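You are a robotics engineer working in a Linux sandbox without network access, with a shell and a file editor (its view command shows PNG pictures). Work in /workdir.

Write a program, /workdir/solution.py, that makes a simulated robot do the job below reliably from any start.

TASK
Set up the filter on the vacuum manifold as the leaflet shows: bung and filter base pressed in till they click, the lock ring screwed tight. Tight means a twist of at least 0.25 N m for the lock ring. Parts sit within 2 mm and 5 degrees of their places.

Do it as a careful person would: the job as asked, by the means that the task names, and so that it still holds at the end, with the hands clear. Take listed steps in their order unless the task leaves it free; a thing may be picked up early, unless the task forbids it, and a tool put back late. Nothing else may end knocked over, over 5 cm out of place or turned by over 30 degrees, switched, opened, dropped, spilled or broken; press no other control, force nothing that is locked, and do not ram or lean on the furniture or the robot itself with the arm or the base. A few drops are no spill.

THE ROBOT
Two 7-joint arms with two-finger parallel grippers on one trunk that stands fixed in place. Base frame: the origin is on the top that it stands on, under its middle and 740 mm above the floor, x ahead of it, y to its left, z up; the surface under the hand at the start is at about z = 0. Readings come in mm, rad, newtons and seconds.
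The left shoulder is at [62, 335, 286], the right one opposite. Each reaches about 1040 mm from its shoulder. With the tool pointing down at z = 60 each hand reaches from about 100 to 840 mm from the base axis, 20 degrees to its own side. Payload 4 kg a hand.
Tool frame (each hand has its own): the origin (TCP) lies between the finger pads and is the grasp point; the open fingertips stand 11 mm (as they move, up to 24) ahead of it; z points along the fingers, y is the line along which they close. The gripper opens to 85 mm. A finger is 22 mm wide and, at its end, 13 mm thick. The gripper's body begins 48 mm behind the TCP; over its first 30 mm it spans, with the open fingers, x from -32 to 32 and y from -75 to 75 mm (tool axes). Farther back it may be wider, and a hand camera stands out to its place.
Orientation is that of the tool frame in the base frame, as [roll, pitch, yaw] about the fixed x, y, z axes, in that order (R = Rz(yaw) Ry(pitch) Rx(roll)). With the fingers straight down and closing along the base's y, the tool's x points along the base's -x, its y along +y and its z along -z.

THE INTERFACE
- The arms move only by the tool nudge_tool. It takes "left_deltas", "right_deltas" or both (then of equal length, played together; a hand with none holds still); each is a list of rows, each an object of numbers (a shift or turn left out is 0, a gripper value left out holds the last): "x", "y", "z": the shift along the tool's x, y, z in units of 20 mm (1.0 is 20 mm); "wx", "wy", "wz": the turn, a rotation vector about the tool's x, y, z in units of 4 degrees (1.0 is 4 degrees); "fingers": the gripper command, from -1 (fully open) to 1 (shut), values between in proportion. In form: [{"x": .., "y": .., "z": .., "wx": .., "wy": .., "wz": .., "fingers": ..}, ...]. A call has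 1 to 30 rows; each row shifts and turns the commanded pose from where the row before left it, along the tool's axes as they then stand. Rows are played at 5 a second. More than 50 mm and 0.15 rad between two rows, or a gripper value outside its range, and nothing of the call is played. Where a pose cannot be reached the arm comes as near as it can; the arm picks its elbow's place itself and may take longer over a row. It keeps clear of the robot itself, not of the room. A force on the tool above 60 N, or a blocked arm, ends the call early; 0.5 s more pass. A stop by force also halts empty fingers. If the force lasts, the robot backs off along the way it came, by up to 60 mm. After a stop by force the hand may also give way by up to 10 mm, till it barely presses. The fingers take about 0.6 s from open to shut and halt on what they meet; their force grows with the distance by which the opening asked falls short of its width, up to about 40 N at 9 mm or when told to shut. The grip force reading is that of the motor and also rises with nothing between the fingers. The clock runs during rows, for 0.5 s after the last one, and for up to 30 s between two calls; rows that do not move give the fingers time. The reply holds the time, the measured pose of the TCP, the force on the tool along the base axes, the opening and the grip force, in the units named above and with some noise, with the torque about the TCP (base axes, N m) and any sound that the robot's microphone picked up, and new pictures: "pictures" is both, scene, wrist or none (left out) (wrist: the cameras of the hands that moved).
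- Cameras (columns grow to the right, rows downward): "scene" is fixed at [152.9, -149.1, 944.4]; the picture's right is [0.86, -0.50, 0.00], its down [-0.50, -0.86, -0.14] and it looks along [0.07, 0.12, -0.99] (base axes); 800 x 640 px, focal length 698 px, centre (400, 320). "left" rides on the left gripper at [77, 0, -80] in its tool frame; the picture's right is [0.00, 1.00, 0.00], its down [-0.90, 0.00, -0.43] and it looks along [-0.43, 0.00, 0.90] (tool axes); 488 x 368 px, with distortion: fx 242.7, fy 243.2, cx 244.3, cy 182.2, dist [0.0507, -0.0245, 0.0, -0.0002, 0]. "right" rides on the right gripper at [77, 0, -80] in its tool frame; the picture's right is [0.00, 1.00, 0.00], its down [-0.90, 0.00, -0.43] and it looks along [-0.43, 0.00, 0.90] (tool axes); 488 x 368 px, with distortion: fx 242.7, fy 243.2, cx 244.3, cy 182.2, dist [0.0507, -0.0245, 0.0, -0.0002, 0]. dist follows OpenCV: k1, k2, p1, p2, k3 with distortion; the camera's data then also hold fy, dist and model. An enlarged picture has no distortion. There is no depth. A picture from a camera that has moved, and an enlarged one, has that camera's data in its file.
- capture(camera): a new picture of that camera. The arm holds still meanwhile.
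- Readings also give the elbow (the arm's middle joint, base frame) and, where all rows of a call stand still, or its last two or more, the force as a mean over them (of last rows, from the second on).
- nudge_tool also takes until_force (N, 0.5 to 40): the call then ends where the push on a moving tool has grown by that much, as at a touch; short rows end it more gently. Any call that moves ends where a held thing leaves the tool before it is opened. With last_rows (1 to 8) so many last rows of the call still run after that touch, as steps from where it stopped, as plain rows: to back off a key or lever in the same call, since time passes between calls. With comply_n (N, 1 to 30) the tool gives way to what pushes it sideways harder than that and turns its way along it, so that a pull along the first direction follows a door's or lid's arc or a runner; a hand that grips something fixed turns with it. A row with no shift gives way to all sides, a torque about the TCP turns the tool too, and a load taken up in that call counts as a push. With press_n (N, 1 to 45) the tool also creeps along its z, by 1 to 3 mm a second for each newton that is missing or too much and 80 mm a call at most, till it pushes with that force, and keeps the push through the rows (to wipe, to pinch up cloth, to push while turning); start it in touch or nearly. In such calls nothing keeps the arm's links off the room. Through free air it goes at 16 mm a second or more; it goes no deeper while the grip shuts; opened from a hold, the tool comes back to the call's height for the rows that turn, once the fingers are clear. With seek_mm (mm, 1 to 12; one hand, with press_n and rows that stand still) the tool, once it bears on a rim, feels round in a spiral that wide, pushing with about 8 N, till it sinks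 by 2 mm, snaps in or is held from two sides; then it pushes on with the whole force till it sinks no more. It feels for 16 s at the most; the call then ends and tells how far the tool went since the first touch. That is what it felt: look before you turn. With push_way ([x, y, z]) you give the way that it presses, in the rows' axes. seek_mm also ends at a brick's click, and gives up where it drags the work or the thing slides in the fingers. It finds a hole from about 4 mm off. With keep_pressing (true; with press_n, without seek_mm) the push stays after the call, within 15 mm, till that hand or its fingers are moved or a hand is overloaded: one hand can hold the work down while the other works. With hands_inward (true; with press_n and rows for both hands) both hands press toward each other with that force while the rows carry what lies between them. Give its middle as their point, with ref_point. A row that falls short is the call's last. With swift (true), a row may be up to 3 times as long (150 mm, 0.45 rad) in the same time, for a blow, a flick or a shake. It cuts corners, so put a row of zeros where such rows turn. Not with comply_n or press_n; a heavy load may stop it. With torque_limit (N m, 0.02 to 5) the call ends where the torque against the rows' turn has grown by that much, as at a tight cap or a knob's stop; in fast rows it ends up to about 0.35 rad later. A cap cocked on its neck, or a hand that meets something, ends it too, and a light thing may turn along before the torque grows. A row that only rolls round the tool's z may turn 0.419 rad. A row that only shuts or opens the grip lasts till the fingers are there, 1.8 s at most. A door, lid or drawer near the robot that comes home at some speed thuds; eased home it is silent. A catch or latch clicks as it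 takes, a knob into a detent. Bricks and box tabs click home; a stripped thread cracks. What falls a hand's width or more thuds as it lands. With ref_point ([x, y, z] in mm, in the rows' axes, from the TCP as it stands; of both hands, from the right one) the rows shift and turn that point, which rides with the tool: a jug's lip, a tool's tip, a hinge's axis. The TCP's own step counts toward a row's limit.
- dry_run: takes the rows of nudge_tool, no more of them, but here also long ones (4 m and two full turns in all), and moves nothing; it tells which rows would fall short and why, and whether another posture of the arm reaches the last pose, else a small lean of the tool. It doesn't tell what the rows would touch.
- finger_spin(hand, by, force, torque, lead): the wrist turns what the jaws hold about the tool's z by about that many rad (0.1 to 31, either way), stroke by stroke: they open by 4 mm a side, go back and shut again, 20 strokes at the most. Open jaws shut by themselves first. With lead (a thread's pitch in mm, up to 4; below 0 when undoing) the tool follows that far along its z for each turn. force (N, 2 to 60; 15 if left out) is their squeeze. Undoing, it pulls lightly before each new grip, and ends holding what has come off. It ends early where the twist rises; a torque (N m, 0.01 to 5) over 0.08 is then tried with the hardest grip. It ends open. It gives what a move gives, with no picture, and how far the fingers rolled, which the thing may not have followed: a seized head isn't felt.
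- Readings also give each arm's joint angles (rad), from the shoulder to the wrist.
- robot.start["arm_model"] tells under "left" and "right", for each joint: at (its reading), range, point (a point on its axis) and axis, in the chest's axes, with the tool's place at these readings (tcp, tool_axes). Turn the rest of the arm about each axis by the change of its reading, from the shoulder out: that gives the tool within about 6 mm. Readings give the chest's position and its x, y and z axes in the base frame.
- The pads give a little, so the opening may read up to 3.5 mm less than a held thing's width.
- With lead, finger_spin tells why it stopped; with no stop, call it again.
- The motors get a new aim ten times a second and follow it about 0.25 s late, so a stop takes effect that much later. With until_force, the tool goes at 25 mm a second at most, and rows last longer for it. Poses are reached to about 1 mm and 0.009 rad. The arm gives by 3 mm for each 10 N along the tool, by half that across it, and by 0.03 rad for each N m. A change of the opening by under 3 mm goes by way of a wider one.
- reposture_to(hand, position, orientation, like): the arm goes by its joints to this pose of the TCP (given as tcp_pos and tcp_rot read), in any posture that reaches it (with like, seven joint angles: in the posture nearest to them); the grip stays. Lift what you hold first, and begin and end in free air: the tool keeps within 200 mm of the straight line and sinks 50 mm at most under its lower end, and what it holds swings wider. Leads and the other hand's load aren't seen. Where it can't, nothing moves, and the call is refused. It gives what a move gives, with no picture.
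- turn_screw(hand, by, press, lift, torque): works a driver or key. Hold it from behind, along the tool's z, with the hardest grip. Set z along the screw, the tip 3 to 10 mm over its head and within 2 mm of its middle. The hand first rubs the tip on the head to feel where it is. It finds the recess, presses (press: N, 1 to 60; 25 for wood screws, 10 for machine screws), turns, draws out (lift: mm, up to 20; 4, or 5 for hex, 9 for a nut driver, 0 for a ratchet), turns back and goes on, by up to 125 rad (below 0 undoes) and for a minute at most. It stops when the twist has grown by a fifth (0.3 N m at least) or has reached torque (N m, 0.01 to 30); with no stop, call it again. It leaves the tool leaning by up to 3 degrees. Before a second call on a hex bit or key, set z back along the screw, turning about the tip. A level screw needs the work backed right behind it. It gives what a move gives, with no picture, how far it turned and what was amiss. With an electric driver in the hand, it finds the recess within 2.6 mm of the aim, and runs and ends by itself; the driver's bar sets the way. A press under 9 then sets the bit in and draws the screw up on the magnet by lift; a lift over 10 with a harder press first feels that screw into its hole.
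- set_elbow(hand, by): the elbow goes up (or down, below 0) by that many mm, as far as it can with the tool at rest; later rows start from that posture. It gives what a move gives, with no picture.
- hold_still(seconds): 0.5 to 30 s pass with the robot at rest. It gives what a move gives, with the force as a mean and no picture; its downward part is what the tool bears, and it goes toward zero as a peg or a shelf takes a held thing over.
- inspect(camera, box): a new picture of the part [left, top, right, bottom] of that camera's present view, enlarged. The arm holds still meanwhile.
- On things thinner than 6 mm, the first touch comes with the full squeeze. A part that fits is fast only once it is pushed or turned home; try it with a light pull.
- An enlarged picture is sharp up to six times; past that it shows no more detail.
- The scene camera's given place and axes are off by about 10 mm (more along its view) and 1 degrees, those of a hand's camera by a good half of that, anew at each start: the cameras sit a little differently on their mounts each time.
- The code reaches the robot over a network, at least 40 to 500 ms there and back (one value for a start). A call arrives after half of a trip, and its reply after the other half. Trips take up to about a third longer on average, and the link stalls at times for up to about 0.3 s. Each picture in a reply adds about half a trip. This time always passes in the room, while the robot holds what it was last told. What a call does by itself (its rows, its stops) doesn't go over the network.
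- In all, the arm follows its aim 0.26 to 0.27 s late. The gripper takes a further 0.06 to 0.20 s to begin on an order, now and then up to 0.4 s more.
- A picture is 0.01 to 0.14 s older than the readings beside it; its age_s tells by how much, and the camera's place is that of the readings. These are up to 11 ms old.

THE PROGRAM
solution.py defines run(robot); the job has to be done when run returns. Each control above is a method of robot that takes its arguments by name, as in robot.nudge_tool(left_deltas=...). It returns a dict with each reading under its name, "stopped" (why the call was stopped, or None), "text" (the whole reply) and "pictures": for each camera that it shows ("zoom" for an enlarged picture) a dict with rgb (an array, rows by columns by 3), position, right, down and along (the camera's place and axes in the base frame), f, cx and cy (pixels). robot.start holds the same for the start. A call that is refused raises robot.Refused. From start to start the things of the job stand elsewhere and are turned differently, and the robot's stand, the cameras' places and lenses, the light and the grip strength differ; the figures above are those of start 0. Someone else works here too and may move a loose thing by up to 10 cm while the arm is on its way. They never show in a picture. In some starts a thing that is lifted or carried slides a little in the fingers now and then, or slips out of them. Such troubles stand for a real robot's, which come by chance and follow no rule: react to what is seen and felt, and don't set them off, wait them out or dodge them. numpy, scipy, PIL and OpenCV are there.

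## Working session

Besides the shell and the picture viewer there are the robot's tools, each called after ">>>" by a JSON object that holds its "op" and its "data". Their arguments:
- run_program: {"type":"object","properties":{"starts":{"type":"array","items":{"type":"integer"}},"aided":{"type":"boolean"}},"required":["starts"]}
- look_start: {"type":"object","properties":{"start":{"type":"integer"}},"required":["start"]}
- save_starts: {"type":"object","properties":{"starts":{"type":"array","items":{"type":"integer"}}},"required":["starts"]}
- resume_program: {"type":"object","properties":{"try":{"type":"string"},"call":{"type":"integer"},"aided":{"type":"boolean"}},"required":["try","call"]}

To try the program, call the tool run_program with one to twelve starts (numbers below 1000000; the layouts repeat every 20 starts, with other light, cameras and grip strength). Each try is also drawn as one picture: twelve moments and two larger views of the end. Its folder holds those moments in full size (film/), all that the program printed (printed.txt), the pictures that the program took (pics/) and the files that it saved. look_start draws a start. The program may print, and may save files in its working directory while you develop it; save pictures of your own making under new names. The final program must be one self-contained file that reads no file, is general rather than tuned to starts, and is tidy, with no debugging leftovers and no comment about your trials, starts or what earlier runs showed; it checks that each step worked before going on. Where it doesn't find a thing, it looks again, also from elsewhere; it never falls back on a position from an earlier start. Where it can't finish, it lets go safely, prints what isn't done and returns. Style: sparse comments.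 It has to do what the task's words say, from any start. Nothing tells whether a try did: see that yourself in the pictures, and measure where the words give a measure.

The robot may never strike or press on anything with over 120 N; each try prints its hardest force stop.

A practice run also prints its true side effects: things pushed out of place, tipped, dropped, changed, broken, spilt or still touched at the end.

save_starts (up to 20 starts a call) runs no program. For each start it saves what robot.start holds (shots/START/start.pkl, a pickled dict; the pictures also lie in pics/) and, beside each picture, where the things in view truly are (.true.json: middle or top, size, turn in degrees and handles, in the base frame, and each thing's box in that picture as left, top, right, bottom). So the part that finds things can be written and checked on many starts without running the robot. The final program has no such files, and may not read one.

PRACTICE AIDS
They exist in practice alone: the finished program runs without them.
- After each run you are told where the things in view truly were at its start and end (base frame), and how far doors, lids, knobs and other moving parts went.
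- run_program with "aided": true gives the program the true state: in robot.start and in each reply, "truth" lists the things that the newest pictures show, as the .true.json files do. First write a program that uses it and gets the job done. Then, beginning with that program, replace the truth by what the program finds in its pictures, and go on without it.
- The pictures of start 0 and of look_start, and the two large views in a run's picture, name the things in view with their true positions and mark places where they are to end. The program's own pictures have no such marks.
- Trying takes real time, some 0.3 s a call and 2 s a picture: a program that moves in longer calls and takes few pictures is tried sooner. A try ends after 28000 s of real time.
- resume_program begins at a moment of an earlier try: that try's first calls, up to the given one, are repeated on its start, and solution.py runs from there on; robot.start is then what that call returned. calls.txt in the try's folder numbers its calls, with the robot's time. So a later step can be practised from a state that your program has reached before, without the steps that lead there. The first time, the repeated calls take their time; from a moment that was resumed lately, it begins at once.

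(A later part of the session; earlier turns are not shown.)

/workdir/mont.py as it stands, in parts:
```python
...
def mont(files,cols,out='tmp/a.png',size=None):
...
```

```bash
cd /workdir; grep -n "REFUSED\|FAILED\|=== step\| plan \|take\|put_down\|put_on" runs/039_start65/log.txt | cut -c1-200 | sed -n 25,130p
```

```text
112:[65 188s cpu66] === step; stack ['bung'] ['snap']
113:[65 188s cpu67]   plan left [400. 540. 410.] h-60 t0 way [410] from q [ 0.92  0.33  0.15  2.11 -0.08  0.71  1.63] 0.9s
123:[67 194s cpu72] take base
124:[67 194s cpu74]   plan right [297. -61. 120.] h150 t-30 way [120] from q [ 0.23 -0.02 -0.05  1.57 -0.01  1.6   0.76] 1.6s
125:[67 194s cpu75]   plan right [304. -65. 250.] h150 t0 way [250] from q [ 0.23 -0.02 -0.05  1.57 -0.01  1.6   0.76] 0.8s
133:[69 206s cpu80]   plan right [295. -61. 120.] h150 t-30 way [120] from q [ 0.51  0.21 -0.38  1.83  0.08  1.12  1.71] 0.8s
138:[78 229s cpu81] put_down right
158:[79 229s cpu100]   plan right [382. 297. 121.] h120 t60 way [231, 231, 121] from q [1.39 0.55 0.15 2.13 0.69 0.71 0.77] 3.3s
165:[85 267s cpu100] === step; stack ['bung'] ['snap']
166:[85 267s cpu101]   plan right [ 350. -240.  410.] h60 t0 way [410, 410, 410] from q [ 0.51  1.18 -0.44  1.21 -0.91  0.86  2.09] 1.1s
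176:[88 276s cpu107] take base
177:[88 276s cpu108]   plan left [362. 331.  96.] h-59 t60 way [410, 'J', 96] from q [ 0.08  0.26  0.88  1.31 -0.2   1.67  1.81] 0.6s
178:[88 276s cpu109]   plan left [379. 304. 250.] h-60 t0 way [250] from q [ 0.08  0.26  0.88  1.31 -0.2   1.67  1.81] 1.5s
183:[90 288s cpu112]   plan left [364. 330.  96.] h-60 t60 way [260, 'J', 96] from q [ 0.58  0.09  0.56  1.97 -0.06  1.1   1.04] 0.6s
188:[101 318s cpu113] put_on left
189:[101 318s cpu115]   plan left [299.  77. 192.] h-75 t-30 way [260, 'J', 192] from q [-0.95  0.87 -0.    2.38  1.92 -1.    0.13] 2.3s
190:[103 323s cpu115] REFUSED reposture_to it found no way there; nothing moved
191:[103 323s cpu117]   plan left [299.  77. 192.] h-75 t-30 way [260, 'J', 192] from q [-0.93  0.31  0.02  2.3   2.18 -1.32 -0.49] 2.0s
192:[105 326s cpu117] REFUSED reposture_to it found no way there; nothing moved
193:[105 326s cpu119]   plan left [299.  77. 192.] h-75 t-30 way [340, 'J', 192] from q [-0.92  0.31  0.02  2.3   2.18 -1.32 -0.5 ] 2.0s
194:[107 330s cpu119] REFUSED reposture_to it found no way there; nothing moved
195:[107 330s cpu121]   plan left [295.  77. 192.] h-105 t-30 way [340, 'J', 192] from q [-0.92  0.12  0.03  2.17  2.22 -1.5  -0.76] 2.0s
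196:[109 334s cpu121] REFUSED reposture_to it found no way there; nothing moved
197:[109 334s cpu121] FAILED in put_on the arm can't change its posture
198:[109 334s cpu121] === step; stack ['bung'] ['snap']
199:[109 334s cpu121] put_down left
218:[110 334s cpu140]   plan left [380. 292. 159.] h-90 t-30 way [340, 'J', 159] from q [-0.92  0.12  0.03  2.17  2.22 -1.5  -0.76] 2.9s
219:[112 356s cpu140] REFUSED reposture_to it found no way there; nothing moved
220:[112 356s cpu143]   plan left [456. 173. 159.] h-120 t-30 way [340, 'J', 159] from q [-0.92  0.12  0.03  2.17  2.22 -1.5  -0.76] 3.0s
221:[114 360s cpu143] REFUSED reposture_to it found no way there; nothing moved
222:[114 360s cpu146]   plan left [380. 292. 159.] h-90 t-30 way [340, 'J', 159] from q [-0.92  0.12  0.03  2.17  2.22 -1.5  -0.76] 2.9s
223:[116 365s cpu146] REFUSED reposture_to it found no way there; nothing moved
224:[116 365s cpu150]   plan left [456. 173. 159.] h-120 t-30 way [340, 'J', 159] from q [-0.92  0.12  0.03  2.17  2.22 -1.5  -0.76] 3.1s
225:[118 370s cpu150] REFUSED reposture_to it found no way there; nothing moved
232:[125 393s cpu151]   plan left [400. 540. 410.] h0 t0 way [410, 'J', 410] from q [-0.94  0.86 -0.01  2.38  1.93 -1.    0.11] 1.3s
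249:[129 413s cpu177] take base
250:[129 413s cpu178]   plan left [364. 330.  95.] h-60 t60 way [410, 'J', 95] from q [-0.54  0.21  0.03  1.29 -0.01  1.64  0.57] 0.6s
251:[129 413s cpu179]   plan left [380. 302. 250.] h-60 t0 way [250] from q [-0.54  0.21  0.03  1.29 -0.01  1.64  0.57] 1.3s
256:[131 445s cpu182]   plan left [365. 329.  95.] h-59 t60 way [260, 'J', 95] from q [-0.2   0.11 -0.31  1.95  0.05  1.08  0.92] 0.7s
261:[142 475s cpu183] put_on left
262:[142 475s cpu185]   plan left [299.  78. 192.] h-74 t-30 way [340, 'J', 192] from q [-0.95  0.88 -0.01  2.38  1.92 -0.99  0.11] 2.6s
263:[144 481s cpu185] REFUSED reposture_to it found no way there; nothing moved
264:[144 481s cpu187]   plan left [299.  78. 192.] h-74 t-30 way [339, 'J', 192] from q [-0.92  0.12  0.02  2.18  2.23 -1.5  -0.76] 2.0s
265:[146 484s cpu187] REFUSED reposture_to it found no way there; nothing moved
266:[146 484s cpu190]   plan left [303.  82. 192.] h-29 t-30 way [339, 'J', 192] from q [-0.92  0.12  0.02  2.18  2.23 -1.5  -0.76] 2.3s
267:[148 488s cpu190] REFUSED reposture_to it found no way there; nothing moved
268:[148 488s cpu193]   plan left [303.  83. 192.] h-14 t-30 way [339, 'J', 192] from q [-0.92  0.12  0.02  2.18  2.23 -1.5  -0.76] 2.9s
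269:[150 493s cpu193] REFUSED reposture_to it found no way there; nothing moved
270:[150 493s cpu193] FAILED in put_on the arm can't change its posture
271:[150 493s cpu193] === step; stack ['bung'] ['snap']
272:[150 493s cpu193] put_down left
287:[151 493s cpu211]   plan left [380. 294. 159.] h-89 t-30 way [339, 'J', 159] from q [-0.92  0.12  0.02  2.18  2.23 -1.5  -0.76] 3.1s
288:[153 514s cpu211] REFUSED reposture_to it found no way there; nothing moved
289:[153 514s cpu214]   plan left [380. 294. 159.] h-89 t-30 way [339, 'J', 159] from q [-0.92  0.12  0.02  2.18  2.23 -1.5  -0.76] 3.2s
290:[155 518s cpu214] REFUSED reposture_to it found no way there; nothing moved
291:[155 518s cpu217]   plan left [380. 294. 159.] h-89 t-30 way [339, 'J', 159] from q [-0.92  0.12  0.02  2.18  2.23 -1.5  -0.76] 3.1s
292:[157 523s cpu217] REFUSED reposture_to it found no way there; nothing moved
293:[157 523s cpu221]   plan left [460. 174. 159.] h-89 t-30 way [339, 'J', 159] from q [-0.92  0.12  0.02  2.18  2.23 -1.5  -0.76] 3.7s
294:[159 529s cpu221] REFUSED reposture_to it found no way there; nothing moved
303:[168 555s cpu222]   plan left [400. 540. 410.] h0 t0 way [410, 'J', 410] from q [-0.95  0.86 -0.01  2.39  1.93 -1.    0.11] 1.5s
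315:[172 571s cpu229] take base
316:[172 571s cpu230]   plan left [364. 329.  96.] h-60 t60 way [410, 'J', 96] from q [-0.53  0.21  0.04  1.3  -0.01  1.64  0.56] 0.6s
317:[172 571s cpu231]   plan left [380. 302. 250.] h-60 t0 way [250] from q [-0.53  0.21  0.04  1.3  -0.01  1.64  0.56] 1.4s
322:[174 584s cpu234]   plan left [366. 328.  96.] h-60 t60 way [260, 'J', 96] from q [-0.19  0.11 -0.3   1.94  0.03  1.09  0.92] 0.8s
327:[185 614s cpu235] put_on left
328:[185 614s cpu237]   plan left [299.  78. 191.] h-75 t-30 way [340, 'J', 191] from q [-0.95  0.88 -0.01  2.38  1.92 -1.    0.12] 2.0s
329:[187 618s cpu237] REFUSED reposture_to it found no way there; nothing moved
330:[187 618s cpu239]   plan left [292.  79. 191.] h-135 t-30 way [340, 'J', 191] from q [-0.92  0.12  0.02  2.18  2.21 -1.49 -0.75] 2.7s
331:[189 623s cpu239] REFUSED reposture_to it found no way there; nothing moved
332:[189 623s cpu243]   plan left [304.  87. 191.] h15 t-30 way [339, 'J', 191] from q [-0.92  0.12  0.02  2.18  2.21 -1.49 -0.75] 3.4s
333:[191 628s cpu243] REFUSED reposture_to it found no way there; nothing moved
334:[191 628s cpu246]   plan left [304.  87. 191.] h15 t-30 way [339, 'J', 191] from q [-0.92  0.12  0.02  2.18  2.21 -1.49 -0.75] 2.7s
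335:[193 633s cpu246] REFUSED reposture_to it found no way there; nothing moved
336:[193 633s cpu246] FAILED in put_on the arm can't change its posture
337:[193 633s cpu246] === step; stack ['bung'] ['snap']
338:[193 633s cpu246] put_down left
355:[194 633s cpu265]   plan left [460. 172. 158.] h-90 t-29 way [339, 'J', 158] from q [-0.92  0.12  0.02  2.18  2.21 -1.49 -0.75] 3.6s
356:[196 654s cpu265] REFUSED reposture_to it found no way there; nothing moved
357:[196 654s cpu269]   plan left [460. 172. 158.] h-90 t-29 way [339, 'J', 158] from q [-0.92  0.12  0.02  2.18  2.21 -1.49 -0.75] 3.7s
358:[198 659s cpu269] REFUSED reposture_to it found no way there; nothing moved
359:[198 659s cpu272]   plan left [380. 292. 158.] h-90 t-29 way [339, 'J', 158] from q [-0.92  0.12  0.02  2.18  2.21 -1.49 -0.75] 3.8s
360:[200 665s cpu272] REFUSED reposture_to it found no way there; nothing moved
361:[200 665s cpu276]   plan left [380. 292. 158.] h-90 t-29 way [339, 'J', 158] from q [-0.92  0.12  0.02  2.18  2.21 -1.49 -0.75] 3.7s
362:[202 670s cpu276] REFUSED reposture_to it found no way there; nothing moved
369:[209 694s cpu277]   plan left [400. 540. 410.] h0 t0 way [410, 'J', 410] from q [-0.96  0.86 -0.01  2.38  1.94 -1.01  0.11] 1.2s
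386:[213 712s cpu299] take base
387:[213 712s cpu300]   plan left [359. 331.  95.] h-59 t60 way [411, 'J', 95] from q [-0.57  0.21 -0.02  1.29  0.    1.64  0.56] 0.5s
388:[213 712s cpu300]   plan left [376. 303. 250.] h-60 t0 way [250] from q [-0.57  0.21 -0.02  1.29  0.    1.64  0.56] 0.8s
393:[215 739s cpu303]   plan left [361. 330.  95.] h-60 t60 way [260, 'J', 95] from q [-0.23  0.11 -0.35  1.95  0.04  1.1   0.9 ] 0.5s
398:[226 769s cpu304] put_on left
399:[226 769s cpu305]   plan left [302.  79. 191.] h-45 t-29 way [340, 'J', 191] from q [-0.97  0.89 -0.02  2.39  1.93 -0.99  0.14] 1.4s
400:[228 773s cpu305] REFUSED reposture_to it found no way there; nothing moved
401:[228 773s cpu307]   plan left [302.  90. 191.] h45 t-29 way [341, 'J', 191] from q [-0.95  0.12  0.01  2.18  2.23 -1.51 -0.74] 1.7s
402:[230 776s cpu307] REFUSED reposture_to it found no way there; nothing moved
403:[230 776s cpu308]   plan left [302.  90. 191.] h45 t-29 way [341, 'J', 191] from q [-0.95  0.12  0.01  2.18  2.23 -1.51 -0.74] 1.5s
404:[232 780s cpu308] REFUSED reposture_to it found no way there; nothing moved
405:[232 780s cpu310]   plan left [302.  90. 191.] h45 t-29 way [341, 'J', 191] from q [-0.95  0.12  0.01  2.18  2.23 -1.51 -0.74] 1.6s
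406:[234 783s cpu310] REFUSED reposture_to it found no way there; nothing moved
407:[234 783s cpu310] FAILED in put_on the arm can't change its posture
408:[234 783s cpu310] === step; stack ['bung'] ['snap']
409:[234 783s cpu310] put_down left
420:[235 783s cpu322]   plan left [456. 173. 159.] h-120 t-30 way [341, 'J', 159] from q [-0.95  0.12  0.01  2.18  2.23 -1.51 -0.74] 2.7s
421:[237 798s cpu322] REFUSED reposture_to it found no way there; nothing moved
422:[237 798s cpu325]   plan left [456. 173. 159.] h-120 t-30 way [341, 'J', 159] from q [-0.95  0.12  0.01  2.18  2.23 -1.51 -0.74] 3.0s
423:[239 802s cpu325] REFUSED reposture_to it found no way there; nothing moved
424:[239 802s cpu328]   plan left [456. 173. 159.] h-120 t-30 way [341, 'J', 159] from q [-0.95  0.12  0.01  2.18  2.23 -1.51 -0.74] 2.9s
```

```bash
cd /workdir; grep -n -B3 -A3 "REFUSED" runs/039_start52/log.txt | cut -c1-220; echo; grep -n "REFUSED\|FAILED\|=== step\| plan \|take\|put_down\|put_on\|noticed" runs/039_start54/log.txt | cut -c1-170 | sed -n 20,90p
```

```text
312-[186 456s cpu159]   fingers right 0 -> 56.8 43.7 at [ 274.5 -202.    36.6] F [0.21 0.14 0.22] 0.0s
313-[188 459s cpu159] put_on right
314-[188 459s cpu161]   plan right [352. -30. 287.] h0 t-25 way [287, 'J', 287] from q [-2.   -0.88 -1.96  2.04 -0.68  1.3   0.72] 1.8s
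315:[190 464s cpu161] REFUSED reposture_to it found no way there; nothing moved
316-[190 464s cpu162]   plan right [352. -30. 287.] h0 t-25 way [287, 'J', 287] from q [-1.8  -0.56 -1.69  1.76 -0.37  1.74  0.49] 1.3s
317:[192 466s cpu162] REFUSED reposture_to it found no way there; nothing moved
318-[192 466s cpu164]   plan right [352. -30. 287.] h0 t-25 way [288, 'J', 287] from q [-1.8  -0.56 -1.68  1.75 -0.36  1.74  0.49] 1.4s
319:[194 469s cpu164] REFUSED reposture_to it found no way there; nothing moved
320-[194 469s cpu165]   plan right [352. -30. 287.] h0 t-25 way [288, 'J', 287] from q [-1.8  -0.56 -1.68  1.75 -0.36  1.74  0.49] 1.4s
321:[196 472s cpu165] REFUSED reposture_to it found no way there; nothing moved
322-[196 472s cpu165] FAILED in put_on the arm can't change its posture
323-[196 472s cpu165] === step; stack ['bung', 'base', 'disc', 'funnel'] ['snap', 'snap', 'pop']
324-[196 472s cpu165] put_down right

62:[30 91s cpu40] === step; stack [] []
63:[30 91s cpu41]   plan right [ 400. -540.  410.] h0 t0 way [410] from q [ 0.43  0.8  -0.98  1.2   0.65  1.45  1.02] 0.9s
74:[32 100s cpu55]   noticed ['stand', 'bung', 'base', 'disc', 'funnel', 'ring']
75:[32 100s cpu55] take bung
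76:[32 100s cpu60]   plan left [234. -44.  78.] h-90 t0 way [408, 408, 78] from q [-0.63  0.21 -0.09  1.3   0.01  1.63  0.54] 4.7s
77:[32 100s cpu61]   plan left [234. -44. 250.] h-90 t0 way [250] from q [-0.63  0.21 -0.09  1.3   0.01  1.63  0.54] 1.1s
82:[34 125s cpu62]   noticed ['bung', 'base', 'funnel']
83:[34 125s cpu64]   plan left [231. -42.  78.] h-90 t0 way [78] from q [ 0.53  0.45 -0.89  1.66  0.36  1.22  0.07] 2.1s
88:[43 142s cpu65] put_on left
89:[43 142s cpu67]   plan left [350.  69. 154.] h-90 t-0 way [154, 154, 154] from q [ 0.66  0.65 -0.71  1.91  0.58  0.81 -0.12] 2.1s
109:[63 177s cpu68] === step; stack ['bung'] ['snap']
110:[63 177s cpu69]   plan left [400. 540. 410.] h0 t0 way [410] from q [ 0.18  0.55 -0.79  1.94  0.52  0.87  0.32] 0.9s
119:[65 183s cpu74]   noticed ['stand', 'base', 'disc', 'funnel', 'ring']
120:[65 183s cpu74] take base
121:[65 183s cpu78]   plan right [253.  33. 120.] h15 t0 way [120] from q [-0.9   0.25 -0.49  1.27  0.12  1.66  0.44] 3.7s
122:[65 183s cpu79]   plan right [253.  33. 250.] h15 t0 way [250] from q [-0.9   0.25 -0.49  1.27  0.12  1.66  0.44] 1.0s
128:[67 198s cpu82]   noticed ['base', 'disc', 'funnel']
129:[67 198s cpu84]   plan right [251.  36. 120.] h15 t0 way [120] from q [ 0.41  0.47 -0.99  1.67  0.42  1.23 -1.23] 1.9s
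130:[69 205s cpu84] FAILED in take the base isn't where it seemed to be
131:[69 205s cpu84] === step; stack ['bung'] ['snap']
132:[69 205s cpu85]   plan right [ 400. -540.  410.] h0 t0 way [410, 410, 410] from q [ 0.53  0.65 -0.83  1.87  0.61  0.9  -1.41] 1.1s
146:[72 215s cpu112]   noticed ['stand', 'base', 'disc', 'funnel', 'ring']
147:[72 215s cpu112] take base
148:[72 215s cpu113] FAILED in plan there is no free way for the hand
149:[72 215s cpu116]   plan left [219. 107. 250.] h-15 t0 way [410, 410, 250] from q [-0.84  0.23 -0.39  1.28  0.09  1.65  0.46] 3.2s
157:[74 250s cpu126]   noticed ['base', 'funnel']
158:[74 250s cpu127] FAILED in plan there is no free way for the hand
159:[74 250s cpu127]   plan left [400. 540. 410.] h0 t0 way [410] from q [-0.86 -0.37 -1.39  2.04 -0.39  1.2  -0.1 ] 0.9s
160:[75 267s cpu128] FAILED in plan there is no free way for the hand
161:[75 267s cpu128] FAILED in take the base can't be reached
162:[75 267s cpu128] === step; stack ['bung'] ['snap']
175:[76 267s cpu153]   noticed ['stand', 'disc', 'funnel', 'ring']
186:[76 267s cpu218]   noticed []
187:[76 267s cpu218] take base
188:[76 267s cpu220]   plan left [340.  10. 290.] h-90 t0 way [290] from q [-0.94  0.24 -0.52  1.28  0.12  1.65  0.44] 2.3s
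201:[78 302s cpu238]   noticed ['funnel', 'ring']
202:[78 302s cpu239]   plan left [120.  10. 290.] h-60 t0 way [290] from q [ 0.18  0.48 -1.03  1.54  0.41  1.36  0.32] 1.4s
207:[80 323s cpu246]   noticed ['funnel']
208:[80 323s cpu246]   plan left [400. 540. 410.] h-30 t0 way [410] from q [ 0.47  0.17 -1.04  1.82  0.16  1.24 -0.51] 0.7s
209:[81 336s cpu248]   plan right [ 340. -210.  290.] h60 t0 way [290] from q [-0.81  0.23 -0.35  1.28  0.08  1.65  0.48] 2.1s
215:[83 341s cpu252]   noticed ['stand', 'disc']
216:[83 341s cpu253]   plan right [ 400. -540.  410.] h0 t0 way [410] from q [-0.33  0.06 -0.76  1.88  0.04  1.22  0.6 ] 0.8s
217:[84 349s cpu255]   plan left [340. 230. 290.] h-90 t0 way [290] from q [-0.33  0.2   0.29  1.3  -0.06  1.65  1.14] 1.9s
225:[86 355s cpu266]   noticed ['base', 'ring']
226:[86 355s cpu266] FAILED in plan there is no free way for the hand
227:[86 355s cpu266]   plan left [400. 540. 410.] h-30 t0 way [410] from q [ 0.15  0.01 -0.19  1.91  0.01  1.22  1.22] 0.5s
228:[87 370s cpu266] FAILED in plan there is no free way for the hand
229:[87 370s cpu266] FAILED in take the base can't be reached
230:[87 370s cpu266] === step; stack ['bung'] ['snap']
245:[88 370s cpu296]   noticed ['stand', 'disc', 'funnel', 'ring']
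256:[88 370s cpu361]   noticed []
257:[88 370s cpu361] take base
258:[88 370s cpu363]   plan left [340.  10. 290.] h-120 t0 way [290] from q [-0.34  0.2   0.29  1.3  -0.06  1.64  1.15] 2.2s
271:[90 404s cpu380]   noticed ['stand', 'base', 'disc', 'ring']
272:[90 404s cpu382]   plan left [314.  50. 149.] h-180 t-30 way [149] from q [ 0.53  0.34 -0.44  1.54  0.15  1.3   1.1 ] 1.9s
273:[92 427s cpu382] FAILED in take the base isn't where it seemed to be
274:[92 427s cpu382] === step; stack ['bung'] ['snap']
275:[92 427s cpu383]   plan left [400. 540. 410.] h-60 t0 way [410] from q [ 0.9   0.36 -0.42  2.26  1.12  0.73  0.93] 0.3s
289:[94 432s cpu408]   noticed ['stand', 'disc', 'funnel', 'ring']
300:[94 432s cpu471]   noticed []
301:[94 432s cpu471] take base
302:[94 432s cpu473]   plan left [340.  10. 290.] h-150 t0 way [290] from q [-0.19  0.21  0.49  1.31 -0.1   1.65  1.71] 2.1s
312:[96 467s cpu484]   noticed ['stand', 'disc']
313:[96 467s cpu485]   plan left [120.  10. 290.] h-60 t0 way [290] from q [ 0.68  0.31 -0.24  1.54  0.07  1.29  1.7 ] 1.0s
318:[98 483s cpu489]   noticed ['funnel']
319:[98 483s cpu490]   plan left [400. 540. 410.] h-60 t0 way [410] from q [ 1.13  0.08 -0.28  1.85  0.03  1.22 -0.37] 0.2s
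320:[99 493s cpu491]   plan right [ 340. -210.  290.] h60 t0 way [290] from q [-0.82  0.23 -0.35  1.29  0.07  1.64  0.49] 1.4s
326:[101 498s cpu494]   noticed ['stand', 'disc']
327:[101 498s cpu494]   plan right [ 400. -540.  410.] h0 t0 way [410] from q [-0.33  0.06 -0.77  1.87  0.05  1.23  0.59] 0.4s
328:[102 505s cpu495]   plan left [340. 230. 290.] h-120 t0 way [290] from q [ 0.24  0.31  1.15  1.32 -0.28  1.69  1.91] 1.0s
333:[104 509s cpu503]   noticed ['ring']
```

```bash
cd /workdir; cp -r src tmp/src_039; cat ed.py; cat t22.py; ls runs/039_start54 | head -30; ls runs/039_start54/*.jpg | head -40
```

```text
def sub(f,*pairs):
    s=open(f).read()
    for a,b in pairs:
        assert s.count(a)==1,(f,a,s.count(a)); s=s.replace(a,b)
    open(f,'w').write(s)
from fake import *
# grips near awkward places
import itertools
for i,name,spot,tilt,head,floor in eval(sys.argv[1]):
    r,j=setup(i); t=time.time()
    for a in j.arms: j.park(a)
    for n in PARTS:
        if n==name: break
        j.things[n]=pose(j.axis+UP*PARTS[n].seat); j.stack.append(n)
    spot=np.array(spot,float) if len(spot)==2 else carried(j.things['manifold'],np.array(spot,float))[:2]
    j.things[name]=SHAPES[name].resting(spot,head,tilt,floor)
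    try:
        c,w=j.planner.plan(j.grips(name,j.things[name],j.arms),2*SHAPES[name].radius+14,j.touching(name)); out=f'{c.arm.side} {desc(c.stops[1])} cost {c.cost}'
    except Failed as e: out='NO'
    print(i,name,spot.round(),tilt,head,out,'parks',[a.pose[:2,3].round() for a in j.arms],f'{time.time()-t:.0f}s',flush=True)
calls.txt
film
film.png
log.txt
pics
printed.txt
solution.py
state0001.pkl
state0030.pkl
state0063.pkl
state0069.pkl
state0075.pkl
state0087.pkl
state0092.pkl
state0110.pkl
state0135.pkl
state0153.pkl
state0176.pkl
state0189.pkl
state0214.pkl
v0001_notice.jpg
v0001_notice.pkl
v0004_notice.jpg
v0004_notice.pkl
v0006_notice.jpg
v0006_notice.pkl
v0007_port.jpg
v0007_port.pkl
v0009_port.jpg
v0009_port.pkl
runs/039_start54/v0001_notice.jpg
runs/039_start54/v0004_notice.jpg
runs/039_start54/v0006_notice.jpg
runs/039_start54/v0007_port.jpg
runs/039_start54/v0009_port.jpg
runs/039_start54/v0011_port.jpg
runs/039_start54/v0013_port.jpg
runs/039_start54/v0015_port.jpg
runs/039_start54/v0017_port.jpg
runs/039_start54/v0020_port.jpg
runs/039_start54/v0022_port.jpg
runs/039_start54/v0024_port.jpg
runs/039_start54/v0026_port.jpg
runs/039_start54/v0028_port.jpg
runs/039_start54/v0030_port.jpg
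runs/039_start54/v0032_notice.jpg
runs/039_start54/v0034_notice.jpg
runs/039_start54/v0036_bung.jpg
runs/039_start54/v0046_bung.jpg
runs/039_start54/v0065_notice.jpg
runs/039_start54/v0067_notice.jpg
runs/039_start54/v0069_base.jpg
runs/039_start54/v0072_notice.jpg
runs/039_start54/v0074_notice.jpg
runs/039_start54/v0076_notice.jpg
runs/039_start54/v0078_notice.jpg
runs/039_start54/v0080_notice.jpg
runs/039_start54/v0083_notice.jpg
runs/039_start54/v0086_notice.jpg
runs/039_start54/v0088_notice.jpg
runs/039_start54/v0090_notice.jpg
runs/039_start54/v0092_base.jpg
runs/039_start54/v0094_notice.jpg
runs/039_start54/v0096_notice.jpg
runs/039_start54/v0098_notice.jpg
runs/039_start54/v0101_notice.jpg
runs/039_start54/v0104_notice.jpg
runs/039_start54/v0106_notice.jpg
runs/039_start54/v0109_notice.jpg
runs/039_start54/v0111_notice.jpg
```

```bash
cd /workdir; cat mont.py; python3 mont.py tmp/m54.jpg runs/039_start54/v0067_notice.jpg runs/039_start54/v0069_base.jpg runs/039_start54/v0072_notice.jpg runs/039_start54/v0074_notice.jpg 2>&1 | tail -2; ls tmp | head -80
```

```text
import sys,glob
from PIL import Image, ImageDraw
def mont(files,cols,out='tmp/a.png',size=None):
    ims=[Image.open(f).convert('RGB') if isinstance(f,str) else Image.fromarray(f) for f in files]
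    w,h=size or (max(i.size[0] for i in ims),max(i.size[1] for i in ims))
    im=Image.new('RGB',(w*cols,h*((len(ims)+cols-1)//cols)))
    for k,i in enumerate(ims):
        if size: i=i.resize(size)
        if isinstance(files[k],str): ImageDraw.Draw(i).text((3,3),files[k].split('/')[-1],fill=(255,255,0))
        im.paste(i,((k%cols)*w,(k//cols)*h))
    im.save(out)
if __name__=='__main__':
    mont(sys.argv[2:],int(sys.argv[1]))
                      ~~~^^^^^^^^^^^^^
ValueError: invalid literal for int() with base 10: 'tmp/m54.jpg'
a.png
a.txt
b.txt
b_vision_old.py
fix16r.npy
o1
o1.txt
o2
o2.txt
sc0.png
sc1.png
sc2.png
sc3.png
sc4.png
src_036
src_038
src_039
things0.pkl
things1.pkl
things10.pkl
things11.pkl
things12.pkl
things13.pkl
things14.pkl
things15.pkl
things16.pkl
things17.pkl
things18.pkl
things19.pkl
things2.pkl
things3.pkl
things4.pkl
things5.pkl
things6.pkl
things7.pkl
things8.pkl
things9.pkl
xx.py
```

```bash
cd /workdir; python3 -c "
from mont import mont
mont(['runs/039_start54/v00%s.jpg'%s for s in ('67_notice','69_base','72_notice','74_notice')],2,size=(600,460))"
```

```text
(no output)
```

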